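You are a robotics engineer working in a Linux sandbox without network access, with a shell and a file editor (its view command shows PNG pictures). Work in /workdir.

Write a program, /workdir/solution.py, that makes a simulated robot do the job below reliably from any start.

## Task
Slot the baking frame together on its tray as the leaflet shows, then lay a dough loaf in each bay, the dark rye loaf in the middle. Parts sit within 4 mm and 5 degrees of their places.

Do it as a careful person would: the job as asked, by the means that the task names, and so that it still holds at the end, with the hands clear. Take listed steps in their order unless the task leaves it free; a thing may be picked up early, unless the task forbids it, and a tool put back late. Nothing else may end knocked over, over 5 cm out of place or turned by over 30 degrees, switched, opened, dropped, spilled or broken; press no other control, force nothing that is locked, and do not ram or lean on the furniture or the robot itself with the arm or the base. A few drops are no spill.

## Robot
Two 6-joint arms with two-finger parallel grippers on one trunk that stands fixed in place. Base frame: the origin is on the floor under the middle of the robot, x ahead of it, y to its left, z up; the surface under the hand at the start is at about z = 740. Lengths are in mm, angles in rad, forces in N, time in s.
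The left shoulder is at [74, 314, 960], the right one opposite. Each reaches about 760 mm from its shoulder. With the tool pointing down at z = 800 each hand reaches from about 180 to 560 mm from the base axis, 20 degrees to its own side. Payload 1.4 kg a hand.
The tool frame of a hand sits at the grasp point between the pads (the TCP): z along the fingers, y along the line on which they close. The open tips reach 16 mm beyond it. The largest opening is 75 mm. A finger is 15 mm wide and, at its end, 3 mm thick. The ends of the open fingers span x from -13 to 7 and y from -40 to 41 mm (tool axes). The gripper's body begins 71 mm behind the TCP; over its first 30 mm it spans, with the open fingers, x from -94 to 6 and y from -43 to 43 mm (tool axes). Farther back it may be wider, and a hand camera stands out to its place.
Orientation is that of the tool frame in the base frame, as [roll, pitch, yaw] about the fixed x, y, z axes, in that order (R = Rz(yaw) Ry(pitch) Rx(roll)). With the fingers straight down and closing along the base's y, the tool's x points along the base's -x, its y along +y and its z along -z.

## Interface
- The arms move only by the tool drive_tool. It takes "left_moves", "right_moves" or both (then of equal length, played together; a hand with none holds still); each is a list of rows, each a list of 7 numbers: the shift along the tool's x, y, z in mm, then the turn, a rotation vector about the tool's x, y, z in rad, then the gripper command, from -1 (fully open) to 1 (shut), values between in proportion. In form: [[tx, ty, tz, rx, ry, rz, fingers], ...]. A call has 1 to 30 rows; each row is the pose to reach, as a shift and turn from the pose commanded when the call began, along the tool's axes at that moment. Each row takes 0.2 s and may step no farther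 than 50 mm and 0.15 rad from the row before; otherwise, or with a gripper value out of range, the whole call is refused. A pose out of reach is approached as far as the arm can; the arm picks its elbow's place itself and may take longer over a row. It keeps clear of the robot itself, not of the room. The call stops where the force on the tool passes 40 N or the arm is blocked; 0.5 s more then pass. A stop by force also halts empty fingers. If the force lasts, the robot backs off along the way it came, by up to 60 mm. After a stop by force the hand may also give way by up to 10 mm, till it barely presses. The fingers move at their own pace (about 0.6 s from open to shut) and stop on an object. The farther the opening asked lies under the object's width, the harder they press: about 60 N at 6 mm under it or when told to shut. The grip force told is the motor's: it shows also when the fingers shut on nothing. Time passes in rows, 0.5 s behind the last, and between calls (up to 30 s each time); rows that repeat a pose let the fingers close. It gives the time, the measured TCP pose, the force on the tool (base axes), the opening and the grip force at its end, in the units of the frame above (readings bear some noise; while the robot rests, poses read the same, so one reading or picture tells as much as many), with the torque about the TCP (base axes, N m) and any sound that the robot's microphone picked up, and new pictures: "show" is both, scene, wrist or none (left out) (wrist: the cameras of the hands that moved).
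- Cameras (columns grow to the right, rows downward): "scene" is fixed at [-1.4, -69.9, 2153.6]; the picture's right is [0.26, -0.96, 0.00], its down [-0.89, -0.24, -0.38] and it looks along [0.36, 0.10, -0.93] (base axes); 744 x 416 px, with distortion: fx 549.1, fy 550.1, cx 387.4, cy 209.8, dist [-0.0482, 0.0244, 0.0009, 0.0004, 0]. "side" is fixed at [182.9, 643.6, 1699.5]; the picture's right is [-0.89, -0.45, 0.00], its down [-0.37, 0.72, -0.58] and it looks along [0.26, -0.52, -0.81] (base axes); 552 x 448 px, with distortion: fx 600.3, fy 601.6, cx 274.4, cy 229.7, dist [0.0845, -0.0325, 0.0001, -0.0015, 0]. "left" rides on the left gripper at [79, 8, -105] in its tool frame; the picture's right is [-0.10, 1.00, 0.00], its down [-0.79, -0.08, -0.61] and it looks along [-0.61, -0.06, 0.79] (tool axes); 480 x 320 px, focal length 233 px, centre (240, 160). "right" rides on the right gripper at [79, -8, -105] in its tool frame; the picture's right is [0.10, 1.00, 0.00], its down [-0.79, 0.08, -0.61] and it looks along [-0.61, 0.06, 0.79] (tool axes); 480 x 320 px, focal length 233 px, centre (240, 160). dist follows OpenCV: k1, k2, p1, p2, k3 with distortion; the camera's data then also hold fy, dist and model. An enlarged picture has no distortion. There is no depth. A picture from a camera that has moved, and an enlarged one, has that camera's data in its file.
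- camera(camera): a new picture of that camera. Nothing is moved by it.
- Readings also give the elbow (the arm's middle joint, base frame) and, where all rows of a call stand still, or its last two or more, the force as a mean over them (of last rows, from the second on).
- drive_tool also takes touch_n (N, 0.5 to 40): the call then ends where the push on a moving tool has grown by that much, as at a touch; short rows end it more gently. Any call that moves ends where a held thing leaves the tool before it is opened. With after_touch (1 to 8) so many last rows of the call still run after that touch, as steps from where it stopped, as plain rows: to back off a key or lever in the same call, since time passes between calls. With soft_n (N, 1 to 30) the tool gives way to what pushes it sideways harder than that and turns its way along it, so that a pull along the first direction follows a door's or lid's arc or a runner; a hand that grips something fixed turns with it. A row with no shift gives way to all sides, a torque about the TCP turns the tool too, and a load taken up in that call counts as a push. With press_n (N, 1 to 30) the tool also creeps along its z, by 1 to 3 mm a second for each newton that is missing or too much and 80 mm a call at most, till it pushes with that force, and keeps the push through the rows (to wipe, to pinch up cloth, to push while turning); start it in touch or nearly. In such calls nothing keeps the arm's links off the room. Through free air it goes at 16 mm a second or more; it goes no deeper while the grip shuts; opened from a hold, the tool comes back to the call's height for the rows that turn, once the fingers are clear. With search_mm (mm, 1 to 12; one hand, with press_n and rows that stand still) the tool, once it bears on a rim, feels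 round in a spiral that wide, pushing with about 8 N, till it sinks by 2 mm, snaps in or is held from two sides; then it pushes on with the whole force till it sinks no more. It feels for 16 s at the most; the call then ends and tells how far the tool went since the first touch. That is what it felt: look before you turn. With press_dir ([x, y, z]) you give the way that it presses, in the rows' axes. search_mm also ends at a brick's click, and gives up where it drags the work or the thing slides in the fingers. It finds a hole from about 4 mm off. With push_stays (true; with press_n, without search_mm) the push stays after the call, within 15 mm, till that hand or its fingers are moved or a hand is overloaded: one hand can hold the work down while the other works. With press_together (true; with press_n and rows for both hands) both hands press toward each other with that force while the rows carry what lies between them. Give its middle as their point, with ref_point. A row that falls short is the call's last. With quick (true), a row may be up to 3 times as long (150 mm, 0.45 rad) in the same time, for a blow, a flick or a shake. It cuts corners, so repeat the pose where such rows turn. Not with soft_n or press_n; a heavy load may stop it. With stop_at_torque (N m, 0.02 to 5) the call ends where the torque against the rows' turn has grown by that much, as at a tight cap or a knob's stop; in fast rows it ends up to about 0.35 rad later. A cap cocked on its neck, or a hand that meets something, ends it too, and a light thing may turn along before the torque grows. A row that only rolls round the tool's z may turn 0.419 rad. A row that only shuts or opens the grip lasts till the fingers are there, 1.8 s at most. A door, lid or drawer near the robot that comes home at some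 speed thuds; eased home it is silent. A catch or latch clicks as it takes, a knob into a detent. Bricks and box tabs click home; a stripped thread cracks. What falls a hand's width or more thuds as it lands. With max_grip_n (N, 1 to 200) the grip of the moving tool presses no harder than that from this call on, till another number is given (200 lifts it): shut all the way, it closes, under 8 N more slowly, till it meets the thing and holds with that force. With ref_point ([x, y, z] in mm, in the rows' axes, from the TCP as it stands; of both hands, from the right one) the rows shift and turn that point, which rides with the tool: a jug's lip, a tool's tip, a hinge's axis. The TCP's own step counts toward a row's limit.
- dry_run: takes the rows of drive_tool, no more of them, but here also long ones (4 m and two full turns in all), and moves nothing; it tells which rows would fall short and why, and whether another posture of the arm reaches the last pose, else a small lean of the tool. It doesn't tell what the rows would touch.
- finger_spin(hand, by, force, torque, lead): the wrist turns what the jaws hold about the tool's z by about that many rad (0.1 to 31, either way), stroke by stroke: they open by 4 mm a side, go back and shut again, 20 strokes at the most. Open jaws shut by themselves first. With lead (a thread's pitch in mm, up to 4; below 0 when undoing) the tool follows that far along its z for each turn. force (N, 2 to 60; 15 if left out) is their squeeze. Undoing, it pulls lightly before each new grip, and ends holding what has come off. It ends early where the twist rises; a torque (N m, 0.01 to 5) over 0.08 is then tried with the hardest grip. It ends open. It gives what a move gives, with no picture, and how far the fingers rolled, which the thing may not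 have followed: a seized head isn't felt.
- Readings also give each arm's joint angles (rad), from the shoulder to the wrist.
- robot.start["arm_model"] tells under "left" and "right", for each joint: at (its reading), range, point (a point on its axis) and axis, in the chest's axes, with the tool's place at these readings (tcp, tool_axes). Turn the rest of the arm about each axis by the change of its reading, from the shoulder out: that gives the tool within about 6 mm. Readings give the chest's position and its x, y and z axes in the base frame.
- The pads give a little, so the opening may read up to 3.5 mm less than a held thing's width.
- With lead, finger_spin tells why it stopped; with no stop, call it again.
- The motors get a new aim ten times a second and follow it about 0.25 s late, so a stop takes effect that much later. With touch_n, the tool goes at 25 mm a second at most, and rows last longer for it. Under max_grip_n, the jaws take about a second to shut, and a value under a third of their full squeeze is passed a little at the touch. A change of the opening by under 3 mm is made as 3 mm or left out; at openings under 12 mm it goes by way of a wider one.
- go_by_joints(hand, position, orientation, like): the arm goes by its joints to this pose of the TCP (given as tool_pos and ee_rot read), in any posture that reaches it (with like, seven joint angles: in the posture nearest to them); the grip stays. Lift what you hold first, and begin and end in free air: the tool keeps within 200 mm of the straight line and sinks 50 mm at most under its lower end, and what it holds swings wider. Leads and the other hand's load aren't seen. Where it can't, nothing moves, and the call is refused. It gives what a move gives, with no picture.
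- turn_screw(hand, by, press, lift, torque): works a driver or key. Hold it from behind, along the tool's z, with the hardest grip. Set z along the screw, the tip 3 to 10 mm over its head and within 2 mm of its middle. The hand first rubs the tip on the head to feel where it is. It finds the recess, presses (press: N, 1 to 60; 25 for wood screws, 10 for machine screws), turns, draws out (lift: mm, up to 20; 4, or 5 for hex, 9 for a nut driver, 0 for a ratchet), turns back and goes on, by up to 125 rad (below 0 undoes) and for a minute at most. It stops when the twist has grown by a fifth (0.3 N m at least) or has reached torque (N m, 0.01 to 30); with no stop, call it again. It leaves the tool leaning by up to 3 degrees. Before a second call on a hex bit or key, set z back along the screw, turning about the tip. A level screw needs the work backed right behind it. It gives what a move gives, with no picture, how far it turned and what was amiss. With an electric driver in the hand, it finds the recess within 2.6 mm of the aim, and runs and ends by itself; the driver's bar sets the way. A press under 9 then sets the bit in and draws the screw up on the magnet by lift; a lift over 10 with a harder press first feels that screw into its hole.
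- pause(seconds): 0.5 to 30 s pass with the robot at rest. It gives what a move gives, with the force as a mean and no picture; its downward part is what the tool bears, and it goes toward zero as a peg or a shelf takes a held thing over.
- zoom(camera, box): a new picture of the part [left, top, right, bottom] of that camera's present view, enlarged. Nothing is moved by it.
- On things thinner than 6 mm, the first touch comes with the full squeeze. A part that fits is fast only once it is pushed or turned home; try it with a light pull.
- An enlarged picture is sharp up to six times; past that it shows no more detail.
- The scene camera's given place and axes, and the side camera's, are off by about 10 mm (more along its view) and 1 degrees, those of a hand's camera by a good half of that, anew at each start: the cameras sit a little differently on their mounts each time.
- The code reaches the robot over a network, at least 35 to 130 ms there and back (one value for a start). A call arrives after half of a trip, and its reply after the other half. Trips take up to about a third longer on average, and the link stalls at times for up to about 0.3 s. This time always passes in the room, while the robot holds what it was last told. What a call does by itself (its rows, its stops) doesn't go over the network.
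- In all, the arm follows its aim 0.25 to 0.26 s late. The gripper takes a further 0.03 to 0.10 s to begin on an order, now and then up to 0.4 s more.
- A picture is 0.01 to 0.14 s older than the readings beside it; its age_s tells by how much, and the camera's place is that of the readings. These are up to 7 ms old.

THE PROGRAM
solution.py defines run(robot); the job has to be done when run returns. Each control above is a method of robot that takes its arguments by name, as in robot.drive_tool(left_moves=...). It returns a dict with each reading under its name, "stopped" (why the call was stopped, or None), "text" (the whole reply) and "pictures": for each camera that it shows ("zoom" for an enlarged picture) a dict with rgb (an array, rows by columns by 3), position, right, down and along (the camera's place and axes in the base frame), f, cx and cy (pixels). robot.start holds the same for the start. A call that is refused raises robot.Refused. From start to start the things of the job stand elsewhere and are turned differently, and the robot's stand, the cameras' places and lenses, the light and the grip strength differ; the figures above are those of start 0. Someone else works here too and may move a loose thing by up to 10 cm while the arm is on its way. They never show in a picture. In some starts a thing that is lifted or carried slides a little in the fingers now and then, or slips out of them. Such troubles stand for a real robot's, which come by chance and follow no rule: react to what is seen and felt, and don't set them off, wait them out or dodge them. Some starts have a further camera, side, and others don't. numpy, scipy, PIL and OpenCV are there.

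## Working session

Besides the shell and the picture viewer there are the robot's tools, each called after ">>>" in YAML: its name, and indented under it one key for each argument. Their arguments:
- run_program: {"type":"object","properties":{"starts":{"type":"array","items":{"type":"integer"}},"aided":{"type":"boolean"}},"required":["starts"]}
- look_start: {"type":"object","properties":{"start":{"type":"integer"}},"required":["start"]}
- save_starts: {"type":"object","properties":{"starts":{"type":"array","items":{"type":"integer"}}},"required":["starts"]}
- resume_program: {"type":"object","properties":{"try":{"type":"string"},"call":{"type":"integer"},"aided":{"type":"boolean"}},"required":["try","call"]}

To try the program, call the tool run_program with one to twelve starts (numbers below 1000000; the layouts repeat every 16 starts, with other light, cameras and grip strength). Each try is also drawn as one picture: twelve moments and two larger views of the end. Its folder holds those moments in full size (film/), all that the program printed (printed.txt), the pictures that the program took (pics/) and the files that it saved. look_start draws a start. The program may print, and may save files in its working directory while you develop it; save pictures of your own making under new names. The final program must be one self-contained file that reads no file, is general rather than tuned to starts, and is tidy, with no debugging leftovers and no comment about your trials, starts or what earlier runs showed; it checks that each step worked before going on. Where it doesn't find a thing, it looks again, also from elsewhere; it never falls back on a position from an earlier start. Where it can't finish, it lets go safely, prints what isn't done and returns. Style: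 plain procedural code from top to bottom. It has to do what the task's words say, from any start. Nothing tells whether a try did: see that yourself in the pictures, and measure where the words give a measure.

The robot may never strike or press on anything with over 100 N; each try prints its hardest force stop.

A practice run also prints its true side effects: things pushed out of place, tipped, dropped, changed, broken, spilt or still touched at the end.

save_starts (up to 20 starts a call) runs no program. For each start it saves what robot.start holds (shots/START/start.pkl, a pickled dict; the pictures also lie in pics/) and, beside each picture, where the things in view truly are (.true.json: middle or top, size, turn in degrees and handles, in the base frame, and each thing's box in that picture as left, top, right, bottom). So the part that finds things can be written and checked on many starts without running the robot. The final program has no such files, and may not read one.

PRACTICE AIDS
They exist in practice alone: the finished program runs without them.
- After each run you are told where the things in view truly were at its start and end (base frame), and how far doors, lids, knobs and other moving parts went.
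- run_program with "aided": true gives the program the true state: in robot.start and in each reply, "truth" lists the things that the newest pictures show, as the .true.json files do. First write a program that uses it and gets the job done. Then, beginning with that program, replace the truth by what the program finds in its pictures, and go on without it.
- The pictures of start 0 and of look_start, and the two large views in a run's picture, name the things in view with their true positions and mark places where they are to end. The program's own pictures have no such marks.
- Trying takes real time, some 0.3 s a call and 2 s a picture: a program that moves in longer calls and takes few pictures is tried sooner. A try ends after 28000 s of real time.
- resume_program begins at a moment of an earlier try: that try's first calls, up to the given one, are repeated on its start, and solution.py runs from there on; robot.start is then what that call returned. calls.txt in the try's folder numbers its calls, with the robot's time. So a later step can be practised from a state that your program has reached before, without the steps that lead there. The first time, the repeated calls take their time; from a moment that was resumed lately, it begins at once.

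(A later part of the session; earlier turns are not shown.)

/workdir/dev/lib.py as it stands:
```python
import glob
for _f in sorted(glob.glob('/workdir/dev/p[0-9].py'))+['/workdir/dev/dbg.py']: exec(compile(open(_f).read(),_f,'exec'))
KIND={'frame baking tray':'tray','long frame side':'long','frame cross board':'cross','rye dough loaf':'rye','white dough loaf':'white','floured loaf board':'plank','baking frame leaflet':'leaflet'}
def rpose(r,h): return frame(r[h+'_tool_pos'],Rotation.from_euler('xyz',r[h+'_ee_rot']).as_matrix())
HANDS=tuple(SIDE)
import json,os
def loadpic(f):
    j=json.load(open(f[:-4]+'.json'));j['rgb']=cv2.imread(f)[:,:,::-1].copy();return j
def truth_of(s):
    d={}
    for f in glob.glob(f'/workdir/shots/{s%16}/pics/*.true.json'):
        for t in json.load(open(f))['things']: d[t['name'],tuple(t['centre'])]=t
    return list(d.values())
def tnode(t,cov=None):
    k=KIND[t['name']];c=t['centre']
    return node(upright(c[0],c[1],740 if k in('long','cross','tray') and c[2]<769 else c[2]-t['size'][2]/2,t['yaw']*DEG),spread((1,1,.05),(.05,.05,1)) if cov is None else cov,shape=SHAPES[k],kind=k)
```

```bash
cd /workdir && cat dev/p5.py
```

```text
# ---------------------------------------------------------------- finding things

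CELL = 2.5
GRID = np.stack(np.meshgrid(np.arange(60, 860, CELL), np.arange(-680, 680, CELL), indexing="ij"), -1)
UNSEEN = 0.4


def is_loaf(thing):
    return thing["kind"] in LOAVES


def corners(thing, T=None):
    a, b, h = thing["shape"]["size"]
    return apply(placed(thing) if T is None else T, box((-a / 2, a / 2), (-b / 2, b / 2), (0, h)))


def middle(thing):
    return corners(thing).mean(0)


def distance_to(thing, points):
    """Distance of points from the thing's box; below zero inside it."""
    half = thing["shape"]["size"] / 2
    beyond = abs(apply(inverse(placed(thing)), points) - UP * half[2]) - half
    return np.linalg.norm(np.maximum(beyond, 0), axis=-1) + np.minimum(beyond.max(-1), 0)


def resting_cov(thing, shift, angle, lift=0.1, tilt=0.1):
    """How unsure the pose of a resting thing is: along the table and about the upright, and out of that."""
    R = np.kron(np.eye(2), placed(thing)[:3, :3])
    return R.T @ spread((shift, shift, lift), (tilt, tilt, angle)) @ R


def evidence_for(view, colour, known):
    """From 0 to 1, how much each pixel looks like that colour; UNSEEN behind the robot and the known things."""
    image = cv2.GaussianBlur(view["image"], (0, 0), 0.8)
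    warm, yellow, light = warmth(image), yellowness(image), brightness(image)
    light = light - np.percentile(light, 75)
    evidence = {"wood": ramp(warm, 0.25, 0.42) * ramp(yellow, 0.01, 0.05),
                "white": ramp(yellow, 0.03, 0.07) * ramp(warm, 0.48, 0.38),
                "rye": ramp(warm, 0.22, 0.38) * ramp(yellow, 0.03, -0.02) * ramp(light, -0.1, -0.45),
                "dark": ramp(light, -0.3, -0.7) * ramp(warm, 0.25, 0.1),
                "table": ramp(light, -0.7, -0.5) * ramp(warm, 0.22, 0.14)}[colour].astype(np.float32)
    for block in view["screens"] + [corners(t) for t in known if t["kind"] != "tray"]:
        pixels, depth = project(view, block)
        if depth.min() > 10:
            cv2.fillConvexPoly(evidence, cv2.convexHull(np.round(pixels).astype(np.int32)), UNSEEN)
    return evidence


def from_above(view, image, z):
    """The picture as a map of the level z."""
    pixels, depth = project(view, np.dstack([GRID, np.full(GRID.shape[:2], z)]))
    pixels[depth < 25] = -9
    return cv2.remap(image, pixels.astype(np.float32), None, cv2.INTER_LINEAR, borderValue=UNSEEN)


def grain(view, z):
    """The direction of the edges in a map of the level z, as cosine and sine of twice their normal's angle."""
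    red = np.log(cv2.GaussianBlur(view["image"], (0, 0), 0.8)[..., 0] + 12)
    gx, gy = np.gradient(from_above(view, red, z))
    power = gx ** 2 + gy ** 2 + 0.025 ** 2
    return (gx ** 2 - gy ** 2) / power, 2 * gx * gy / power


def guesses(view, kind, roll, known, count=5):
    """Scored poses at which the footprint of such a thing, rolled about its length, fits the picture."""
    shape = SHAPES[kind]
    rolled = frame(R=turn((roll, 0, 0))) @ frame(-UP * shape["size"][2] / 2)
    a, b, h = abs(rolled[:3, :3] @ shape["size"]) / 2
    loaf = kind in LOAVES
    centre = TABLE + h + (PLANK_HEIGHT / 2 if loaf else 0)
    evidence = evidence_for(view, shape["colour"], known)
    footprint = np.min([from_above(view, evidence, centre + s * h * (0.4 if loaf else 0.9)) for s in (-1, 1)], 0)
    edges = grain(view, centre) if loaf else ()
    steps = np.arange(-int((a + b + 14) / CELL), int((a + b + 14) / CELL) + 1) * CELL
    x, y = np.meshgrid(steps, steps, indexing="ij")
    yaws = np.arange(0, np.pi, 0.2 if loaf else 4 / a)
    scores = []
    for yaw in yaws:
        u, v = abs(x * np.cos(yaw) + y * np.sin(yaw)), abs(y * np.cos(yaw) - x * np.sin(yaw))
        beyond = np.hypot(np.maximum(u - a + b, 0), v) - b if loaf else np.maximum(u - a, v - b)
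        inside, ring = beyond < 0, (beyond > 2) & (beyond < 12)
        sides, ends = ring & (u < 0.9 * a), ring & (v < b)
        score = cv2.filter2D(footprint, -1, inside / inside.sum() - 0.35 * sides / sides.sum() - 0.25 * ends / ends.sum())
        if loaf:
            rim, normal = abs(beyond) < 2.5, np.arctan2(*np.gradient(beyond)[::-1])
            score *= 0.6 + sum(cv2.filter2D(e, -1, f(2 * normal) * rim / rim.sum()) for e, f in zip(edges, (np.cos, np.sin)))
        scores.append(score)
    best, which = np.max(scores, 0), np.argmax(scores, 0)
    peaks = np.argwhere((best >= cv2.dilate(best, np.ones((9, 9)))) & (best > 0.33))
    peaks = sorted(map(tuple, peaks), key=lambda p: -best[p])[:count]
    return [node(upright(*GRID[p], centre, yaws[which[p]]) @ rolled, None, kind=kind, shape=shape, score=best[p], view=view)
            for p in peaks]


def overlaps(thing, others):
    length = thing["shape"]["size"][0]
    spine = middle(thing) + np.outer(np.linspace(-0.45, 0.45, 20) * length, placed(thing)[:3, 0])
    return any(np.mean(distance_to(other, spine) < 2) > 0.35 for other in others if "tray" not in (other["kind"], thing["kind"]))


def detect(views, kinds, known, rolls=(0,)):
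    """The clearest thing of one of those kinds that the views show apart from the known things, or None."""
    best, record = None, 1.15
    ranked = [g for view in views for kind in kinds for roll in rolls for g in guesses(view, kind, roll, known)]
    for thing in sorted(ranked, key=lambda g: -g["score"])[:12]:
        if thing["score"] + 0.88 < record or overlaps(thing, known):
            continue
        loose = (5, 9) if is_loaf(thing) else (6, 5) if abs(thing["T"][2, 2]) < 0.5 else (0.1, 0.1)
        thing["cov"] = resting_cov(thing, 3, 5 if is_loaf(thing) else 2, *loose)
        fit([thing.pop("view")], [thing], [thing], known, coarse=[thing])
        CAND.append(thing)  #DEV
        if thing["matched"] > max(0.45, record - thing["score"]) and not overlaps(thing, known):
            best, record = thing, thing["matched"] + thing["score"]
    return best


# ---------------------------------------------------------------- looking

PARTS = {"tray": 1, "long": 2, "cross": 4, "rye": 1, "white": 2}
QUARTERS = (box((170, 740), (-330, 560), (TABLE, TABLE + HEIGHT)), box((110, 790), (-620, -60), (TABLE, TABLE + HEIGHT)))


def screens(world, own=None):
    """The robot's blocks; of the arm whose camera looks, only its fingers and palm."""
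    blocks = [apply(world["arms"][0]["chest"], BEAM) + world["arms"][0]["error"][:3]]
    for arm in world["arms"]:
        blocks += arm_blocks(arm)[:9 if arm is own else None]
    return blocks


def hand_view(world, arm):
    expect_tool(arm)
    picture = world["robot"].camera(camera=arm["hand"])["pictures"][arm["hand"]]
    return make_view(picture, arm["camera"], screens(world, arm))


def fixed_views(world, points, cameras=None):
    """An enlarged picture of the room round these points from each fixed camera."""
    views = []
    for camera in cameras or world["cameras"]:
        size = np.array(camera["whole"]["image"].shape[1::-1])
        pixels = project(camera["whole"], points)[0]
        low, high = np.clip(pixels.min(0), 0, size), np.clip(pixels.max(0), 0, size)
        if (high - low).min() > 20:
            reply = world["robot"].zoom(camera=camera["name"], box=[int(v) for v in (*low, *high)])
            views.append(make_view(reply["pictures"]["zoom"], camera, screens(world)))
    return views


def surroundings(things, margin=30):
    return (np.vstack([corners(t) for t in things])[:, None] + box((-margin, margin), (-margin, margin), (0,))).reshape(-1, 3)


def others_than(world, *things):
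    return [t for t in world["things"] if not any(t is thing for thing in things)]


def of_kind(world, *kinds):
    return [t for t in world["things"] if t["kind"] in kinds]


def leeway(thing, scale):
    """The covariance of a thing that may have moved by about that many mm, as the fingers or its support let it."""
    if thing["parent"]:
        return spread((1.5 * scale, 0.2, scale), (0.15, scale, 0.5 * scale if is_loaf(thing) else 0.15))
    if is_loaf(thing):
        return spread(1.3 * scale, (0.02, 2 * scale, 2 * scale))
    if thing["kind"] == "tray":
        return resting_cov(thing, 0.7 * scale, 0.2 * scale, 0.02, 0.01)
    return resting_cov(thing, scale, 0.5 * scale, *((0.02, 0.02) if thing.get("level") else (0.6 * scale, 0.6 * scale)))


def set_level(world, thing):
    """Puts a board that was seen all but flat on the table or the tray exactly on it."""
    on_tray = any(distance_to(tray, (*middle(thing)[:2], TABLE + 1)) < 0 for tray in of_kind(world, "tray"))
    floor, T = TABLE + TRAY_FLOOR * on_tray, thing["T"]
    thing["level"] = thing["kind"] in LENGTH and not thing["parent"] and abs(corners(thing)[::2, 2] - floor).max() < 5
    if thing["level"]:
        thing["T"] = upright(*apply(T, 0.7 * HEIGHT * UP)[:2], floor, yaw_of(T))


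def follow_thing(world, views, thing, scale):
    """Finds a thing again that may have moved by a few times that many mm."""
    thing["cov"] = leeway(thing, scale)
    fit(views, [thing], [thing], others_than(world, thing), coarse=[thing])
    set_level(world, thing)


def look(world, arm, around=(), moved=()):
    """Corrects the hand's pose and the things' by new pictures.

    The fixed cameras join in where things to look around are given. Things that may have moved are sought widely.
    """
    views = (fixed_views(world, surroundings(around)) if around else []) + ([hand_view(world, arm)] if arm else [])
    tools = [arm["tool"]] if arm else []
    before = [t["T"] for t in world["things"]]
    for thing in moved:
        follow_thing(world, views, thing, 3)
    for thing in world["things"]:
        thing["cov"] = leeway(thing, 0.6)
    unsure = [t for t in tools if np.trace(t["cov"][:3, :3]) > 8]
    cov = fit(views, world["things"], tools + world["things"], coarse=unsure)
    for thing, T in zip(world["things"], before):
        if thing["matched"] < 0.35:
            thing["T"] = T
    LOOKED(world, arm, views, moved)  #DEV
    if arm and views[-1]["found"] > 0.5 * views[-1]["shown"]:
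        learn_errors(arm, cov[:6, :6])
    return views


def is_seen(thing):
    return thing["matched"] > 0.55 and thing["found"] > 0.4 * thing["shown"]


def lacking(world, kinds):
    return [kind for kind in kinds if len(of_kind(world, kind)) < PARTS[kind]]


def add_things(world, views, kinds):
    """Adds what the views show of the things of those kinds that are not known yet."""
    for group in (("tray",), ("long", "cross"), ("white",), ("rye",)):
        while wanted := lacking(world, [kind for kind in group if kind in kinds]):
            thing = detect(views, wanted, world["things"])
            if thing is None:
                break
            world["things"].append(thing)
            set_level(world, thing)


def calibrate_fixed(world):
    """Finds the things in the fixed cameras' pictures, and puts those cameras right by them."""
    views, cameras = [], []
    for camera in world["cameras"]:
        own = fixed_views(world, QUARTERS[0], [camera]) + fixed_views(world, QUARTERS[1], [camera])
        solid = of_kind(world, "tray", "long", "cross")
        if solid:
            camera["cov"] = spread((12, 12, 20), 1.0)
            fit(own, solid, [camera], coarse=[camera])
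            if sum(v["found"] for v in own) < 0.35 * sum(v["shown"] for v in own) + 100:
                continue
        add_things(world, own, ("tray", "long", "cross"))
        views, cameras = views + own, cameras + [camera]
        for thing in world["things"]:
            thing["cov"] = resting_cov(thing, 15, 3, 0.02, 0.02)
        fit(views, world["things"], cameras + world["things"])
    world["cameras"] = cameras
    add_things(world, views, LOAVES)
    LOOKED(world, None, views, world["things"])  #DEV


def calibrate_mount(arm, pictures):
    """Puts the hand's camera right by the open fingers in its pictures. Tells whether both were clear."""
    fingers = [node(frame((0, side * OPEN / 2, 0)), None, arm["tool"], shape=finger_shape(side, SIDE[arm["hand"]]))
               for side in (-1, 1)]
    fit([make_view(p, arm["camera"]) for p in pictures], fingers, [arm["camera"]], coarse=[arm["camera"]])
    return min(f["matched"] for f in fingers) > 0.7


def lookout(arm, point, heading, tilt):
    """The reachable pose nearest to one from which the hand's camera sees the point clear of the fingers."""
    shoulder = apply(arm["chest"], arm["points"][0])
    heading += np.arctan2(*(point - shoulder)[[1, 0]])
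    place = point - (30 + 200 * np.tan(tilt)) * np.array([np.cos(heading), np.sin(heading), 0])
    out = unit((place - shoulder) * (1, 1, 0))
    for shift in sorted(range(-400, 250, 20), key=abs):
        pose = tool_pose(*(place + shift * out)[:2], TABLE + 170, heading, tilt)
        if solve_angles(arm, pose)[1] > 0.1:
            break
    return pose


def make_way(world, arm):
    for other in world["arms"]:
        if other is not arm:
            park(world, other)


def calibrate_arm(world, arm):
    """Learns the errors of the hand's camera and of the arm by looking at the work in several postures."""
    make_way(world, arm)
    side, pictures = SIDE[arm["hand"]], [world["robot"].start["pictures"][arm["hand"]]]
    tray = middle(of_kind(world, "tray")[0]) if of_kind(world, "tray") else WORK_MIDDLE
    mounted = False
    for shift, heading, tilt in (((40, 120), 0, 12), ((90, 60), -50, 10), ((40, 180), 35, 0), ((0, -20), 0, 25)):
        travel(world, arm, lookout(arm, tray + (shift[0], side * shift[1], 0), side * heading * DEG, tilt * DEG))
        if not mounted:
            pictures.append(world["robot"].camera(camera=arm["hand"])["pictures"][arm["hand"]])
            arm["camera"]["gains"] = colour_cast(pictures)
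            mounted = calibrate_mount(arm, pictures)
        look(world, arm)


def refresh(world, views, kinds):
    """Follows the things that these views don't show where they were, and adds those of the kinds that are lacking."""
    for thing in world["things"]:
        thing["cov"] = leeway(thing, 0.6)
    if world["things"]:
        fit(views, world["things"], world["things"])
    for thing in [t for t in world["things"] if not t["parent"] and t["shown"] > 30 and not is_seen(t)]:
        follow_thing(world, views, thing, 4)
        if not is_seen(thing):
            SAY("lost %s %.2f %d/%d" % (thing["kind"], thing["matched"], thing["found"], thing["shown"]))  #DEV
            world["things"] = others_than(world, thing)
    add_things(world, views, kinds)


def overview(world):
    return fixed_views(world, QUARTERS[0]) + fixed_views(world, QUARTERS[1])


def search(world, kinds):
    """Looks over the table with the arms aside, and then with the hands' cameras while one of the kinds is lacking."""
    make_way(world, None)
    refresh(world, overview(world), PARTS)
    for arm in world["arms"][::-1 if kinds[-1] in LOAVES else 1]:
        for x, y in ((230, 440), (260, 180), (430, 380), (430, 60), (620, 330), (620, 60), (400, 600)):
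            if not lacking(world, kinds):
                return
            make_way(world, arm)
            travel(world, arm, lookout(arm, np.array([x, SIDE[arm["hand"]] * y, TABLE]), 0, 0.3 * ramp(x, 300, 620)))
            add_things(world, look(world, arm) + fixed_views(world, QUARTERS[kinds[-1] in LOAVES]), kinds)
```

```bash
cd /workdir && cat dev/p6.py dev/p7.py
```

```text
# ---------------------------------------------------------------- choosing a grip

BOARD_BITE = 15.0
LOAF_GRIP_HEIGHT = 28.0
HALF_TURN = upright(0, 0, 0, np.pi)


def gripper_points(width):
    """Points on the edges of the fingers, the palm and the camera, in the tool's axes."""
    blocks = np.vstack([gripper_blocks(width)[:9], [HAND_CAMERA]])
    return np.vstack([blocks[:, :4] * (1 - t) + blocks[:, 4:] * t for t in (0, 0.5, 1)]).reshape(-1, 3)


def grips_for(kind):
    """The ways to take such a thing: the tool in its axes before and after the fingers shut, and their cost.

    Shutting fingers swing a board from a lean into their own plane, and a loaf from a skew.
    """
    loaf = kind in LOAVES
    offsets = {"long": (0, 20, -20, 70), "cross": (20, 5, -15, -35, 40)}.get(kind, (4, 16, -10))
    grips = []
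    for offset, tilt, lean, skew in itertools.product(offsets, np.array([0, 8, 16, 24, 32, 42, -8, -16]) * DEG,
                                                      np.arange(-36, 37, 6) * DEG, np.array([0, 20, -20][:3 if loaf else 1]) * DEG):
        if loaf:
            opening = OPEN if skew or not lean else 68.0
            height = LOAF_GRIP_HEIGHT - 16 * (1 - np.cos(tilt) * np.cos(lean)) + 18 * abs(np.sin(lean))
            spot = (-offset - 12 * np.sin(tilt), -(height - LOAF_SIZE[2] / 2) * np.tan(lean), height)
            held = tool_pose(*spot, 0, tilt, lean)
            take = upright(0, 0, 0, skew) @ held
        else:
            opening = THICK / np.cos(lean) + 31 * abs(np.tan(lean)) + 14
            held = tool_pose(-offset, 0, HEIGHT - BOARD_BITE, 0, tilt)
            take = tool_pose(-offset, 0, (HEIGHT - BOARD_BITE) * np.cos(lean) + 7 * abs(np.sin(lean)), 0, tilt, lean)
        cost = ((offset - offsets[0]) / (12 if loaf else 35)) ** 2 + (tilt / 0.35) ** 2 + abs(lean) / 0.07 + abs(skew) / 0.15
        grips += [dict(take=end @ take, held=end @ held, opening=opening, cost=cost, points=gripper_points(opening))
                  for end in (np.eye(4), HALF_TURN)]
    return {key: np.array([g[key] for g in grips]) for key in grips[0]}


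GRIPS = {kind: grips_for(kind) for kind in ("long", "cross", "white")}
GRIPS["rye"] = GRIPS["white"]


def pose_costs(arm, poses, points, obstacles):
    """What speaks against each of these tool poses: little room for the joints, and things in the way."""
    true = frame(-arm["error"][:3]) @ poses
    room = np.minimum(solve_angles(arm, true)[1], solve_angles(arm, raised(true, 78))[1] + 0.02)
    costs = np.where(room > 0.07, 4 * ramp(room, 0.25, 0.07) ** 2, np.inf)
    which = np.flatnonzero(room > 0.07)
    cloud = np.broadcast_to(points, (len(poses),) + points.shape[-2:])[which] @ poses[which, :3, :3].swapaxes(1, 2)
    cloud += poses[which, None, :3, 3]
    beam = apply(inverse(arm["chest"]), cloud - arm["error"][:3])
    gaps = [cloud[..., 2] - TABLE, np.maximum(beam[..., 0] - BEAM[:, 0].max(), abs(beam[..., 1]) - BEAM[:, 1].max())
            - 8 + np.maximum(0, BEAM[:, 2].min() - 60 - beam[..., 2])]
    gaps += [distance_to(t, cloud) for t in obstacles if distance_to(t, poses[0, :3, 3]) < 190]
    gap = np.min(gaps, (0, 2), initial=99)
    costs[which] += np.where(gap > -3, 3 * (np.maximum(0, 7 - gap) / 5) ** 2, np.inf)
    return costs


def plan_move(world, thing, start, goal, snug=False):
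    """The cheapest way for one hand to take the thing at start and put it at goal; its cost is infinite without one.

    A snug goal leaves the fingers just their own room, so the tool may not lean there.
    """
    grips = GRIPS[thing["kind"]]
    obstacles = [t for t in others_than(world, thing) if t["kind"] != "tray"]
    release = gripper_points(20 if snug else thing["shape"]["size"][1] + 16)
    best = dict(cost=np.inf)
    for arm in world["arms"]:
        taking = grips["cost"] + pose_costs(arm, start @ grips["take"], grips["points"], obstacles)
        if snug:
            taking[abs(grips["held"][:, 2, 1]) > 0.01] = np.inf
        which = np.flatnonzero(taking < np.inf)
        for end in (np.eye(4), HALF_TURN)[:2 * len(which)]:
            swing = np.linalg.norm(step_between(start, goal @ end)[3:]) * thing["shape"]["size"][0] / 250
            costs = taking[which] + pose_costs(arm, goal @ end @ grips["held"][which], release, obstacles) + swing ** 2
            if costs.min() < best["cost"]:
                best = {key: values[which[costs.argmin()]] for key, values in grips.items()}
                best.update(arm=arm, thing=thing, end=end, cost=costs.min())
    return best


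def free_spots(world, thing):
    """Poses at which the thing can be set down on bare table, within the ground on which the things first stood."""
    views = overview(world)
    bare = np.max([from_above(v, evidence_for(v, "table", []), TABLE) for v in views], 0) > 0.6
    ground = np.zeros(bare.shape, np.uint8)
    cv2.fillConvexPoly(ground, cv2.convexHull(((world["ground"] - GRID[0, 0]) / CELL)[:, ::-1].astype(np.int32)), 1)
    room = CELL * cv2.distanceTransform(cv2.medianBlur(ground * bare, 5), cv2.DIST_L2, 5)
    length, width, _ = thing["shape"]["size"]
    spine = box(np.linspace(width - length, length - width, 9) / 2, (0,), (0,))
    spots = []
    for x, y in GRID[::10, ::10][room[::10, ::10] > width / 2 + 12]:
        for yaw in np.arange(8) * np.pi / 8:
            cells = np.clip((apply(upright(x, y, 0, yaw), spine)[:, :2] - GRID[0, 0]) / CELL, 0, np.array(room.shape) - 1)
            if room[tuple(cells.astype(int).T)].min() > width / 2 + 12:
                spots.append(upright(x, y, TABLE, yaw))
    return [spots[k] for k in np.random.default_rng(0).permutation(len(spots))[:300]]


def plan_detour(world, things, goal):
    """A move to a spot on the table from which one of the things can be taken to the goal with a new grip."""
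    snug = is_loaf(things[0])
    spots = free_spots(world, things[0])
    onward = [min(plan_move(world, things[0], spot, goal, snug)["cost"], 30 + np.linalg.norm((spot - goal)[:2, 3]) / 10) for spot in spots]
    best = dict(cost=np.inf)
    for k in np.argsort(onward):
        for thing in things:
            if onward[k] < best["cost"] - 4:
                plan = plan_move(world, thing, thing["T"], spots[k])
                if plan["cost"] + onward[k] < best["cost"]:
                    best = dict(plan, cost=plan["cost"] + onward[k], spot=spots[k])
    return best


# ---------------------------------------------------------------- taking and putting

LOAF_SQUEEZE = 3.5
LOAF_RELEASE = 56.0


def holds(arm):
    width = arm["held"]["shape"]["size"][1]
    return 0.55 * width < arm["width"] < 1.3 * width


def let_go(world, arm, opening):
    """Opens the fingers and rises clear of the work."""
    thing, arm["held"] = arm["held"], None
    thing.update(T=placed(thing), parent=None, shape=SHAPES[thing["kind"]])
    set_fingers(world, arm, opening)
    slide(world, arm, raised(arm["tool"]["T"], 40), 7, free=False)
    slide(world, arm, keep_clear(arm, arm["tool"]["T"]), free=False)


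def take(world, plan):
    """Shuts the fingers on the thing. Tells whether it was where it should be and is now between them."""
    arm, thing = plan["arm"], plan["thing"]
    make_way(world, arm)
    travel(world, arm, raised(thing["T"] @ plan["take"], 60), plan["opening"])
    look(world, arm, [thing], [thing])
    above = corners(thing)[:, 2].max() + 7 - apply(thing["T"] @ plan["take"], plan["points"])[:, 2].min()
    for height in (above, 0):
        if not is_seen(thing) or angles_for(arm, thing["T"] @ plan["take"])[1] < 0:
            return False
        slide(world, arm, raised(thing["T"] @ plan["take"], height), 8)
        look(world, arm)
        settle(world, arm, raised(thing["T"] @ plan["take"], height), 1.6, 0.3 if height else 0.8, 4, height > 0)
    SAY("grip miss %.1f" % miss(arm, thing["T"] @ plan["take"], 1))  #DEV
    if not is_seen(thing) or miss(arm, thing["T"] @ plan["take"], 1) > 8:
        return False
    set_fingers(world, arm, 0, max_grip_n=LOAF_SQUEEZE if is_loaf(thing) else 200)
    slip = step_between(inverse(plan["held"]), inverse(arm["tool"]["T"]) @ thing["T"] @ plan["take"] @ inverse(plan["held"]))
    thing.update(T=nudge(inverse(plan["held"]), slip * (1, 0, 1, 0, 1, 0)), parent=arm["tool"], level=False)
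    if is_loaf(thing):
        squash = (1.02, (arm["width"] + 1) / LOAF_SIZE[1], 1.02)
        thing["shape"] = dict(thing["shape"], hull=thing["shape"]["hull"] * squash, blocks=thing["shape"]["blocks"] * squash)
    arm["held"] = thing
    return keeps_hold(world, arm)


def keeps_hold(world, arm):
    """Tells whether the thing is still between the fingers; if not, it is no longer known where it is."""
    if not holds(arm):
        SAY("DROPPED width %.1f" % arm["width"])  #DEV
        world["things"] = others_than(world, arm["held"])
        let_go(world, arm, min(OPEN, arm["width"] + 12))
    return arm["held"] is not None


def watch(world, arm, around, widely=False):
    """Looks at the held thing and the things around its goal, and follows those that have slid."""
    views = look(world, arm, [arm["held"]] + around, [arm["held"]] * widely)
    strays = [t for t in [arm["held"]] + around if t["found"] < (0.45 if is_loaf(t) else 0.62) * t["shown"]]
    if strays:
        SAY("strays " + " ".join("%s %d/%d" % (t["kind"], t["found"], t["shown"]) for t in strays))  #DEV
        for thing in strays:
            before = dict(thing)
            follow_thing(world, views, thing, 6 if thing["parent"] else 3)
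            if thing["found"] < before["found"] + 0.1 * before["shown"]:
                thing.update(before)
    return all(is_seen(t) for t in around if t["kind"] != "cross" and t["shown"] > 60)


def put(world, plan, goal, around):
    """Carries the held thing to the pose that goal() tells and lowers it there. Tells whether it got there."""
    arm, thing = plan["arm"], plan["thing"]

    def aim(height):
        return raised(goal() @ plan["end"], height) @ inverse(thing["T"])

    if angles_for(arm, aim(0))[1] < 0:
        return False
    travel(world, arm, aim(0))
    if not keeps_hold(world, arm) or not watch(world, arm, around, True):
        return False
    SAY("in hand " + fs(step_between(inverse(plan["held"]), thing["T"])) + " w%.1f" % arm["width"])  #DEV
    if not around:
        stages, within = (2,), 2.0
    elif is_loaf(thing):
        fall = HEIGHT + goal()[2, 3] - apply(aim(0), (6, 0, -17))[2]
        stages, within = (fall + 30, fall), 0.9
    else:
        stages, within = (HEIGHT + 6, SLOT_DEPTH + 6) if thing["kind"] == "cross" else (22, 3.5), 0.7
    for height in stages:
        slide(world, arm, aim(height), 6)
        for _ in range(3):
            if not keeps_hold(world, arm) or (arm["tool"]["T"] - aim(height))[2, 3] > 9:
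                return False
            settle(world, arm, aim(height), within * (1 + (height == 22)), 0.45 if height == stages[-1] else 0.3)
            if not keeps_hold(world, arm) or not watch(world, arm, around):
                return False
            SAY("h%d miss %.1f %s" % (height, miss(arm, aim(height)), fs(step_between(raised(goal() @ plan["end"], height), placed(thing)))))  #DEV
            if miss(arm, aim(height)) < within + (0.6 if height == stages[-1] else 1.2):
                break
    if around and thing["kind"] == "cross":
        slide(world, arm, aim(-2), 4, free=False)
        if not keeps_hold(world, arm):
            return False
        watch(world, arm, around)
        SAY("seated " + fs(step_between(goal() @ plan["end"], placed(thing))))  #DEV
        return corners(thing)[::2, 2].max() - goal()[2, 3] < 12
    return True


def carry(world, plan, goal, around):
    """Takes a thing to its goal and lets go. If that fails, it ends on the table and all is looked over again."""
    arm, thing = plan["arm"], plan["thing"]
    home = upright(*thing["T"][:3, 3], yaw_of(thing["T"]))
    if take(world, plan):
        for _ in range(3):
            if arm["held"] and put(world, plan, goal, around):
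                let_go(world, arm, (LOAF_RELEASE if around else 66) if is_loaf(thing) else THICK + 20)
                thing["T"] = upright(*middle(thing)[:2], goal()[2, 3], yaw_of(thing["T"]))
                look(world, arm, [thing] + around, [thing])
                SAY("left at " + fs(step_between(goal() @ plan["end"], placed(thing))))  #DEV
                if is_seen(thing):
                    return
            elif arm["held"]:
                SAY("PUT FAILED")  #DEV
                travel(world, arm, arm["tool"]["T"])
                follow_work(world, arm)
    if arm["held"]:
        put(world, dict(plan, end=np.eye(4)), lambda: home, [])
    if arm["held"]:
        let_go(world, arm, plan["opening"])
    SAY("SEARCH")  #DEV
    search(world, ("tray", thing["kind"]))


def follow_work(world, arm):
    """Finds the tray again if it has been moved, and takes what stands on it along."""
    tray = of_kind(world, "tray")[0]
    if not is_seen(tray):
        views = fixed_views(world, QUARTERS[0])
        found = detect(views, ("tray",), [arm["held"]])
        if found:
            shift = found["T"] @ (HALF_TURN if found["T"][:3, 0] @ tray["T"][:3, 0] < 0 else np.eye(4)) @ inverse(tray["T"])
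            for thing in [t for t in others_than(world, arm["held"]) if distance_to(tray, t["T"][:3, 3]) < 5]:
                thing["T"] = shift @ thing["T"]
                follow_thing(world, views, thing, 3)


# ---------------------------------------------------------------- the job

PLACES = ([("long", y) for y in SLOTS["cross"]] + [("cross", x) for x in SLOTS["long"]]
          + [("white", 88.0), ("rye", 0.0), ("white", -88.0)])


def place_on_tray(world, kind, at):
    """Where the leaflet has the part: at tells how far from the middle of the tray."""
    T = of_kind(world, "tray")[0]["T"]
    tray = upright(*T[:2, 3], TABLE + TRAY_FLOOR, yaw_of(T) % np.pi)
    return tray @ (upright(0, at, 0, 0) if kind == "long" else upright(at, 0, 0, np.pi / 2))


def offset(thing, goal):
    """The step from the goal to the thing, whichever way round it lies."""
    return step_between(goal, thing["T"] @ (HALF_TURN if thing["T"][:3, 0] @ goal[:3, 0] < 0 else np.eye(4)))


def occupant(world, kind, at):
    for thing in of_kind(world, kind):
        step = offset(thing, place_on_tray(world, kind, at))
        if not thing["parent"] and np.hypot(*step[:2]) < 25 and np.linalg.norm(step[3:]) < 0.6:
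            return thing
    return None


def goal_for(world, kind, at):
    """The part's place, adapted to the long sides that stand already."""
    goal = place_on_tray(world, kind, at)
    sides = [(y, occupant(world, "long", y)) for y in SLOTS["cross"] if kind != "long" or y != at]
    sides = [nudge(place_on_tray(world, "long", y), offset(t, place_on_tray(world, "long", y))) for y, t in sides if t]
    if kind == "long":
        return nudge(goal, 0.6 * step_between(goal, sides[0] @ upright(0, 2 * at, 0, 0)) * FLAT) if sides else goal
    if len(sides) < 2:
        return goal
    a, b = (apply(T, (at, 0, 0)) for T in sides)
    return upright(*(a + b)[:2] / 2, goal[2, 3], np.arctan2(*(b - a)[[1, 0]]))


FLAT = np.array([1, 1, 0, 0, 0, 1])


def is_seated(world, kind, at, slack):
    thing = occupant(world, kind, at)
    if not thing:
        return False
    step = offset(thing, goal_for(world, kind, at))
    if kind == "long" and not any(occupant(world, "cross", x) for x in SLOTS["long"]):
        return thing["level"] and max(abs(step[0]), abs(step[1]) + SLOTS["long"][-1] * abs(step[5])) < 1.6 * slack
    return is_loaf(thing) or thing["level"]


def bring(world, kind, at):
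    """Makes one move toward filling a place."""
    if lacking(world, (kind,)):
        search(world, ("tray", kind))
    used = [occupant(world, *place) for place in PLACES if place != (kind, at)]
    things = [occupant(world, kind, at)] if occupant(world, kind, at) else [t for t in others_than(world, *used) if t["kind"] == kind]
    things = [t for t in things if t["T"][2, 2] > 0.8]
    if not things:
        return
    goal = raised(goal_for(world, kind, at), 12 * (kind in LOAVES))
    plan = min((plan_move(world, t, t["T"], goal, kind in LOAVES) for t in things), key=lambda p: p["cost"])
    SAY("== %s %s %s" % (kind, at, desc(plan)))  #DEV
    if plan["cost"] < np.inf:
        around = of_kind(world, "tray") + [t for t in used if t and not is_loaf(t)]
        carry(world, plan, lambda: goal_for(world, kind, at), around)
        return
    make_way(world, None)
    plan = plan_detour(world, things, goal)
    SAY("== detour %s %s" % (desc(plan), fmt(plan.get("spot", goal))))  #DEV
    if plan["cost"] < np.inf:
        carry(world, plan, lambda: plan["spot"], [])


def run(robot):
    start = robot.start
    world = dict(robot=robot, arms=[make_arm(start, hand) for hand in SIDE], things=[], cameras=[])
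    for name in ("scene", "side"):
        if name in start["pictures"]:
            picture = start["pictures"][name]
            camera = node(camera_pose(picture), spread((8, 8, 15), 0.7), name=name, gains=colour_cast([picture]))
            camera["whole"] = make_view(picture, camera)
            world["cameras"].append(camera)
    make_way(world, None)
    calibrate_fixed(world)
    for arm in world["arms"]:
        calibrate_arm(world, arm)
    if lacking(world, ("tray", "long", "cross")):
        search(world, ("tray", "long", "cross"))
    world["ground"] = surroundings(world["things"], 15)[:, :2]
    tries = dict.fromkeys(PLACES, 0)
    while of_kind(world, "tray"):
        place = next((p for p in PLACES if not is_seated(world, *p, 1 + 0.2 * tries[p])), None)
        if place is None or tries[place] >= 5:
            break
        tries[place] += 1
        bring(world, *place)
    make_way(world, None)
    look(world, None, of_kind(world, "tray"))
    SAY("FINAL " + " ".join("%s(%.1f %.1f %.1f)" % (p[0][0], *(offset(occupant(world, *p), place_on_tray(world, *p)) / (1, 1, 1, 1, 1, DEG))[[0, 1, 5]]) if occupant(world, *p) else "NONE" for p in PLACES))  #DEV
```

```bash
cd /workdir && cat dev/dbg.py dev/build.sh dev/ed.py && grep -v look runs/011_start1/log.txt | cut -c1-200
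```

```text
import pickle,sys,time
np.set_printoptions(suppress=True,linewidth=200,precision=2)
LAST={}
def DEBUG(views,matches): LAST['v']=views; LAST['m']=matches
def draw(view,matches=None,k=2):
    im=cv2.resize(np.clip(view['image'],0,255).astype(np.uint8)[:,:,::-1],None,fx=k,fy=k,interpolation=cv2.INTER_CUBIC).copy()
    for s,t,c in (matches if matches is not None else LAST['m']):
        if s['view'] is not view: continue
        p=(pixel_rates(s,[])[0]+.5)*k-.5
        for a,m,cc,o in zip(p,s['miss'],c,s['outline']):
            col=((0,255,0) if o else (255,255,0)) if cc>.2 and abs(m)<1.3 else ((0,0,255) if o else (255,0,255))
            cv2.circle(im,(int(round(a[0]*16)),int(round(a[1]*16))),12,col,-1,cv2.LINE_AA,4)
    return im
def sheet(ims,cols,path,w=None):
    if w: ims=[cv2.resize(i,(w,int(i.shape[0]*w/i.shape[1])),interpolation=cv2.INTER_AREA) for i in ims]
    H=max(i.shape[0] for i in ims);W=max(i.shape[1] for i in ims);rows=(len(ims)+cols-1)//cols
    o=np.zeros((rows*H,cols*W,3),np.uint8)
    for k,i in enumerate(ims): o[k//cols*H:k//cols*H+i.shape[0],k%cols*W:k%cols*W+i.shape[1]]=i if i.ndim==3 else i[...,None]
    cv2.imwrite(path,o)
def fmt(T): return '(%.1f %.1f %.1f) yaw %.2f tilt %.1f %.1f'%(*T[:3,3],yaw_of(T)/DEG,T[2,0]/DEG,T[2,1]/DEG)
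def fs(s): return '[%.1f %.1f %.1f | %.2f %.2f %.2f]'%(*s[:3],*(np.array(s[3:])/DEG))
CAND=[]
def desc(p):
    if p['cost']==np.inf: return 'X'
    T=p['take'];e=T[0,0]<0;T=T if e else HALF_TURN@T;a=Rotation.from_matrix(T[:3,:3]@TOOL_DOWN).as_euler('ZXY',degrees=True)
    return '%s%.0f(u%.0f t%.0f%s%s)'%(p['arm']['hand'][0].upper(),p['cost'],-T[0,3],-a[2],' l%.0f'%a[1] if abs(a[1])>1 else '',' s' if abs(a[0])>1 else '')

DEV=dict(n=0,calls=0,truth=None,t=0,log=None,moves=[],looks=[])
def SAY(t):
    if DEV['log']: DEV['log'].write('c%d %s\n'%(DEV['calls'],t));DEV['log'].flush()
def NOTE(arm,reply):
    DEV['moves'].append(dict(c=DEV['calls'],h=arm['hand'],cmd=arm['command'],q=arm['angles'],w=arm['width'],f=reply[arm['hand']+'_contact_force'],band=arm['band'],sag=arm['sag'],T=arm['tool']['T']))
    if reply['stopped']: SAY('STOPPED '+str(reply['stopped']))
    for k in reply:
        if 'sound' in k and reply[k]: SAY('SOUND '+str(reply[k]))
def LOOKED(world,arm,views,moved):
    if not DEV['log'] or not views: return
    DEV['n']+=1;sheet([draw(v,k=1) for v in views],3,'l%03d.jpg'%DEV['calls'])
    t='  look '+' '.join('%d/%d'%(v['found'],v['shown']) for v in views)
    if arm: t+=' %s d%s'%(arm['hand'][0],fs(step_between(true_pose(arm,arm['angles']),arm['tool']['T'])))
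    t+=''.join(' %s:%.2f'%(m['kind'][0],m['matched']) for m in moved)
    SAY(t)
    DEV['looks'].append(dict(c=DEV['calls'],truth=DEV['truth'],things=[(m['kind'],placed(m),m['parent'] is not None) for m in world['things']],cams=[placed(v['camera']) for v in views],tool=arm and arm['tool']['T']))
class Spy:
    def __init__(s,r): s.r=r;s.start=r.start;s.Refused=r.Refused
    def __getattr__(s,n):
        def f(**k):
            DEV['calls']+=1;r=getattr(s.r,n)(**k);DEV['t']=r.get('time_s',DEV['t'])
            if r.get('truth') and (n=='zoom' and k['camera']=='scene'): DEV['truth']=r['truth']
            return r
        return f
if 'run' in globals():
    _run=run
    def run(robot):
        DEV['log']=open('log.txt','w');t=time.time()
        try: _run(Spy(robot))
        finally: pickle.dump((DEV['moves'],DEV['looks']),open('log.pkl','wb'));print('calls',DEV['calls'],'real %.0f'%(time.time()-t))
cd /workdir; if [ "$1" = final ]; then cat dev/p[0-9].py | grep -v '#DEV' > solution.py; else cat dev/p[0-9].py dev/dbg.py > solution.py; fi; python -c "import solution" && wc -l solution.py
import re
def sub(f,a,b):
    p=f'/workdir/dev/{f}.py';s=open(p).read();assert s.count(a)==1,(f,a,s.count(a));open(p,'w').write(s.replace(a,b))
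def func(f,name,new):
    p=f'/workdir/dev/{f}.py';s=open(p).read();m=re.search(r'^def %s\(.*?(?=\n\n\n|\n*\Z)'%name,s,re.S|re.M);assert m,name
    s=s[:m.start()]+new.strip('\n')+s[m.end():];open(p,'w').write(re.sub(r'\n{4,}','\n\n\n',s))
c28 == long -63.5 R1(u-20 t-16)
c38 grip miss 1.2
c44 in hand [1.5 -0.1 1.2 | -0.20 -0.99 -0.31] w11.8
c51 h22 miss 1.3 [-0.8 -0.4 -2.1 | -0.04 0.47 0.15]
c58 h3 miss 2.6 [-0.7 1.5 -0.5 | -0.00 0.32 0.33]
c63 h3 miss 0.6 [-0.3 -0.2 -0.2 | -0.22 0.33 -0.08]
c69 left at [-0.5 -0.2 0.0 | -0.00 -0.00 -0.03]
c69 == long 63.5 L6(u20 t24 l18)
c83 grip miss 2.3
c89 in hand [-1.2 -0.1 3.6 | 0.08 1.96 0.00] w11.8
c96 h22 miss 1.7 [0.0 0.7 -2.5 | -0.04 -0.78 -0.01]
c103 h3 miss 2.2 [-0.9 1.5 -1.3 | 0.10 -0.07 -0.18]
c109 h3 miss 1.6 [-0.7 1.1 -1.4 | 0.04 -0.18 -0.03]
c114 h3 miss 1.1 [0.5 -0.7 -1.5 | 0.02 -0.22 0.05]
c120 left at [0.4 -0.5 0.0 | -0.00 -0.00 0.09]
c120 == cross -132.0 R1(u40 t8)
c137 grip miss 1.9
c143 in hand [0.1 0.1 -0.4 | 0.03 -0.12 0.01] w11.5
c150 h61 miss 0.5 [0.3 -0.3 0.0 | 0.01 0.08 0.05]
c156 h34 miss 0.7 [0.2 -0.6 -0.5 | -0.13 -0.00 -0.04]
c160 seated [0.5 0.7 0.4 | 0.24 -0.16 0.02]
c166 left at [0.2 0.5 0.0 | 0.00 -0.00 -0.05]
c166 == cross -44.0 L2(u40 t24)
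c182 grip miss 1.8
c188 in hand [2.5 -0.3 1.3 | 0.01 -0.56 0.36] w11.5
c193 h61 miss 1.2 [1.0 -0.3 0.9 | 0.06 -0.29 -0.08]
c203 h34 miss 1.7 [0.8 1.1 2.3 | 0.24 -0.32 -0.16]
c209 h34 miss 1.8 [1.6 0.5 -2.0 | -0.08 -0.56 0.15]
c216 h34 miss 0.9 [-0.5 -0.3 -1.3 | -0.45 -0.06 -0.22]
c220 seated [-0.3 0.9 0.8 | 0.19 -0.03 0.17]
c226 left at [-0.4 0.7 0.0 | 0.00 -0.00 0.13]
c226 == cross 44.0 L0(u20 t8)
c238 grip miss 1.6
c244 in hand [-0.5 0.1 1.4 | 0.17 0.25 0.11] w11.5
c252 h61 miss 0.7 [-0.2 0.1 0.1 | -0.49 0.30 -0.07]
c263 h34 miss 0.8 [0.5 -0.4 1.3 | -0.36 0.15 0.02]
c267 seated [0.2 -0.2 1.1 | -0.22 0.12 0.29]
c273 left at [0.5 -0.1 0.0 | -0.00 0.00 0.04]
c273 == cross 132.0 L0(u20 t-0)
c283 grip miss 1.1
c289 in hand [-1.0 -0.1 -0.1 | 0.17 0.61 -0.01] w11.5
c294 h61 miss 1.4 [-1.2 0.5 0.4 | 0.04 0.21 0.11]
c301 h34 miss 0.6 [0.1 0.4 1.2 | 0.02 -0.06 -0.02]
c305 seated [0.3 0.0 1.0 | -0.06 -0.18 0.09]
c311 left at [0.3 0.1 0.0 | 0.00 0.00 0.13]
c311 == white 88.0 R0(u4 t-0)
c323 grip miss 2.2
c329 in hand [-0.4 -0.1 -1.9 | 0.00 1.83 -0.70] w46.8
c335 h38 miss 1.4 [-1.0 -0.6 -1.3 | -0.01 0.01 0.13]
c339 h8 miss 0.7 [-0.2 0.4 -0.6 | 0.03 -0.09 -0.21]
c345 left at [-1.5 0.1 -3.7 | -0.00 0.01 -0.67]
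c345 == rye 0.0 R0(u4 t-0)
c354 grip miss 1.2
c360 in hand [-2.1 -0.1 -0.2 | 0.01 -0.17 -0.10] w46.6
c366 h39 miss 0.3 [-0.3 -0.1 -0.4 | -0.06 0.09 -0.03]
c370 h9 miss 0.3 [-0.0 -0.2 -0.0 | -0.03 0.10 0.06]
c376 left at [2.0 -2.9 -3.8 | -0.00 1.29 -1.12]
c376 == white -88.0 R3(u10 t32)
c385 grip miss 1.5
c385 SEARCH
c391 == white -88.0 R4(u22 t32)
c401 grip miss 1.6
c401 SEARCH
c407 == white -88.0 R4(u22 t32)
c418 grip miss 2.2
c418 SEARCH
c424 == white -88.0 R4(u22 t32)
c434 grip miss 0.7
c434 SEARCH
c440 == white -88.0 R4(u22 t32)
c449 grip miss 1.8
c449 SEARCH
c457 FINAL l(-0.5 0.1 -0.5) l(0.7 0.3 -0.5) c(1.3 0.6 -0.5) c(0.3 0.3 -0.4) c(-0.5 0.2 -0.4) c(-1.1 -0.3 -0.4) w(1.0 -0.2 -0.9) r(1.3 -3.1 -1.7) NONE
```

```bash
cd /workdir && grep -v look runs/011_start12/log.txt | cut -c1-200 | tail -50; ls runs/011_start12 | head -20; du -sh runs; df -h . | tail -1
```

```text
c231 seated [0.6 0.7 1.4 | 0.11 -0.19 -0.14]
c237 left at [0.3 0.7 0.0 | -0.00 0.00 -0.30]
c237 == cross 44.0 L1(u40 t16)
c248 grip miss 1.0
c254 in hand [1.1 0.2 2.5 | -0.01 -0.48 -0.14] w11.5
c258 h61 miss 0.7 [-0.5 0.2 0.1 | 0.03 0.12 -0.17]
c263 h34 miss 0.6 [-0.1 0.0 -0.6 | 0.24 0.28 -0.20]
c267 seated [-0.5 0.0 0.9 | 0.00 0.08 0.40]
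c273 left at [-0.3 -0.0 0.0 | 0.00 -0.00 -0.05]
c273 == cross 132.0 L0(u20 t8)
c282 grip miss 0.9
c288 in hand [-0.9 0.1 1.8 | -0.02 0.27 -0.03] w11.5
c296 h61 miss 2.3 [-1.7 -1.0 -0.2 | -0.71 0.59 -0.36]
c300 h61 miss 1.3 [-0.9 -0.6 -0.2 | -0.46 0.43 -0.21]
c306 h34 miss 0.8 [0.5 0.5 1.3 | -0.03 -0.05 -0.00]
c310 seated [0.2 -0.0 0.7 | -0.08 0.08 0.26]
c316 left at [0.3 0.5 -0.0 | 0.00 0.00 0.42]
c316 == white 88.0 R1(u7 t16)
c328 grip miss 0.9
c334 in hand [-1.8 -0.0 -3.1 | 0.00 0.01 -0.11] w45.1
c341 h39 miss 1.7 [1.4 -0.6 -2.4 | -0.41 -0.55 -0.04]
c348 h9 miss 0.7 [-0.2 0.1 -1.9 | -0.23 0.14 -0.12]
c354 left at [0.6 0.0 -2.3 | -0.00 -0.42 -0.50]
c354 == rye 0.0 R0(u4 t-0)
c367 grip miss 2.1
c373 in hand [-1.7 0.0 -8.6 | -0.01 0.42 -0.03] w43.8
c380 h31 miss 2.1 [1.7 -0.6 -1.9 | -0.35 -0.19 0.29]
c389 h1 miss 1.9 [-0.9 -1.1 3.7 | 0.13 -0.04 0.04]
c399 h1 miss 2.9 [-0.6 -1.5 3.1 | 0.47 -1.40 0.43]
c409 h1 miss 4.7 [-2.2 -1.7 2.8 | 1.23 -2.05 -0.00]
c415 left at [-2.7 -4.5 -2.9 | -0.00 -0.73 -2.35]
c415 == white -88.0 X
c420 == detour R13(u6 t8 l-30) (635.0 -230.0 740.0) yaw 45.00 tilt 0.0 0.0
c426 SEARCH
c432 == white -88.0 X
c436 == detour R13(u9 t24 l-24) (635.0 -230.0 740.0) yaw 22.50 tilt 0.0 0.0
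c450 grip miss 6.1
c450 SEARCH
c456 == white -88.0 X
c460 == detour R13(u19 t16 l-24) (635.0 -230.0 740.0) yaw 22.50 tilt 0.0 0.0
c473 grip miss 2.7
c473 SEARCH
c479 == white -88.0 X
c483 == detour R13(u6 t8 l-30) (635.0 -205.0 740.0) yaw 45.00 tilt 0.0 0.0
c491 SEARCH
c497 == white -88.0 X
c501 == detour R13(u9 t24 l-24) (635.0 -230.0 740.0) yaw 22.50 tilt 0.0 0.0
c516 grip miss 9.1
c516 SEARCH
c524 FINAL l(0.5 -0.9 0.2) l(0.1 -0.6 0.2) c(-1.6 -0.2 0.2) c(-0.9 -0.3 0.2) c(-0.4 -0.2 0.2) c(-0.7 -0.6 0.2) w(-0.1 0.6 0.6) r(-3.0 -3.6 -2.5) NONE
calls.txt
film
film.png
l008.jpg
l011.jpg
l013.jpg
l015.jpg
l017.jpg
l022.jpg
l024.jpg
l026.jpg
l028.jpg
l033.jpg
l035.jpg
l040.jpg
l050.jpg
l057.jpg
l061.jpg
l072.jpg
l079.jpg
552M	runs
/dev/vda        252G  2.1G   80G   3% /
```

```bash
cd /workdir && awk '{c=substr($1,2)+0} c>=311 && c<=402' runs/011_start1/log.txt | cut -c1-160; cat dev/sh.py; ls runs/011_start1 | grep 'l3[78]'
```

```text
c311   look 615/786 220/254 476/511 l d[0.8 -1.2 0.2 | 0.09 0.04 0.16] c:0.94
c311 left at [0.3 0.1 0.0 | 0.00 0.00 0.13]
c311 == white 88.0 R0(u4 t-0)
c317   look 119/133 102/119 207/253 r d[-0.5 -0.7 0.6 | 0.20 -0.04 0.04] w:0.90
c319   look 164/221 r d[0.1 0.2 0.3 | 0.05 -0.01 -0.03]
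c321   look 104/150 r d[-0.2 0.3 -0.1 | 0.02 0.00 -0.01]
c323 grip miss 2.2
c329   look 480/593 494/529 384/434 r d[-0.6 -0.4 0.4 | -0.10 -0.14 0.17] w:0.74
c329 in hand [-0.4 -0.1 -1.9 | 0.00 1.83 -0.70] w46.8
c335   look 491/594 478/496 378/419 r d[0.4 -0.0 0.5 | -0.05 -0.11 -0.02]
c335 h38 miss 1.4 [-1.0 -0.6 -1.3 | -0.01 0.01 0.13]
c339   look 502/597 429/452 329/367 r d[0.2 0.4 -0.1 | -0.09 -0.00 0.01]
c339 h8 miss 0.7 [-0.2 0.4 -0.6 | 0.03 -0.09 -0.21]
c345   look 483/588 490/518 399/428 r d[0.3 0.3 -0.2 | -0.03 -0.01 -0.02] w:0.74
c345 left at [-1.5 0.1 -3.7 | -0.00 0.01 -0.67]
c345 == rye 0.0 R0(u4 t-0)
c349   look 122/126 97/106 58/74 r d[-0.5 -0.2 -0.2 | 0.02 -0.05 0.01] r:0.93
c351   look 55/63 r d[-0.2 -0.2 -0.1 | 0.01 -0.01 0.01]
c353   look 59/65 r d[-0.1 -0.1 0.0 | -0.00 0.01 0.00]
c354 grip miss 1.2
c360   look 588/679 629/682 510/570 r d[-0.8 -0.2 -0.4 | -0.08 -0.15 0.09] r:0.81
c360 in hand [-2.1 -0.1 -0.2 | 0.01 -0.17 -0.10] w46.6
c366   look 598/695 610/645 482/536 r d[0.7 -0.1 0.5 | 0.11 -0.01 -0.11]
c366 h39 miss 0.3 [-0.3 -0.1 -0.4 | -0.06 0.09 -0.03]
c370   look 595/697 589/621 420/464 r d[0.1 -0.2 -0.0 | -0.04 0.04 0.03]
c370 h9 miss 0.3 [-0.0 -0.2 -0.0 | -0.03 0.10 0.06]
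c376   look 587/692 586/638 525/598 r d[0.3 0.3 -0.7 | 0.03 -0.02 -0.06] r:0.78
c376 left at [2.0 -2.9 -3.8 | -0.00 1.29 -1.12]
c376 == white -88.0 R3(u10 t32)
c380   look 0/0 59/69 31/39 r d[0.1 0.4 0.3 | -0.03 0.02 0.02] w:0.80
c382   look 39/52 r d[0.4 -0.1 0.2 | 0.01 0.03 -0.00]
c384   look 24/50 r d[0.1 -0.4 0.0 | -0.01 -0.00 -0.01]
c385 grip miss 1.5
c385 SEARCH
c391 == white -88.0 R4(u22 t32)
c395   look 0/0 61/67 37/47 r d[0.3 -0.2 -0.2 | 0.01 0.01 -0.00] w:0.85
c397   look 35/46 r d[0.0 0.1 -0.1 | -0.00 -0.00 -0.00]
c399   look 8/47 r d[0.0 0.1 0.0 | 0.01 -0.00 -0.00]
c401 grip miss 1.6
c401 SEARCH
exec(open('/workdir/dev/lib.py').read())
sheet([cv2.imread('%s/l%03d.jpg'%(sys.argv[1],int(c))) for c in sys.argv[2:]],1,'/workdir/v/a.png',1400)
l370.jpg
l376.jpg
l380.jpg
l382.jpg
l384.jpg
```

```bash
cd /workdir && python dev/sh.py runs/011_start1 370 376 380 384 399
```

```text
(no output)
```

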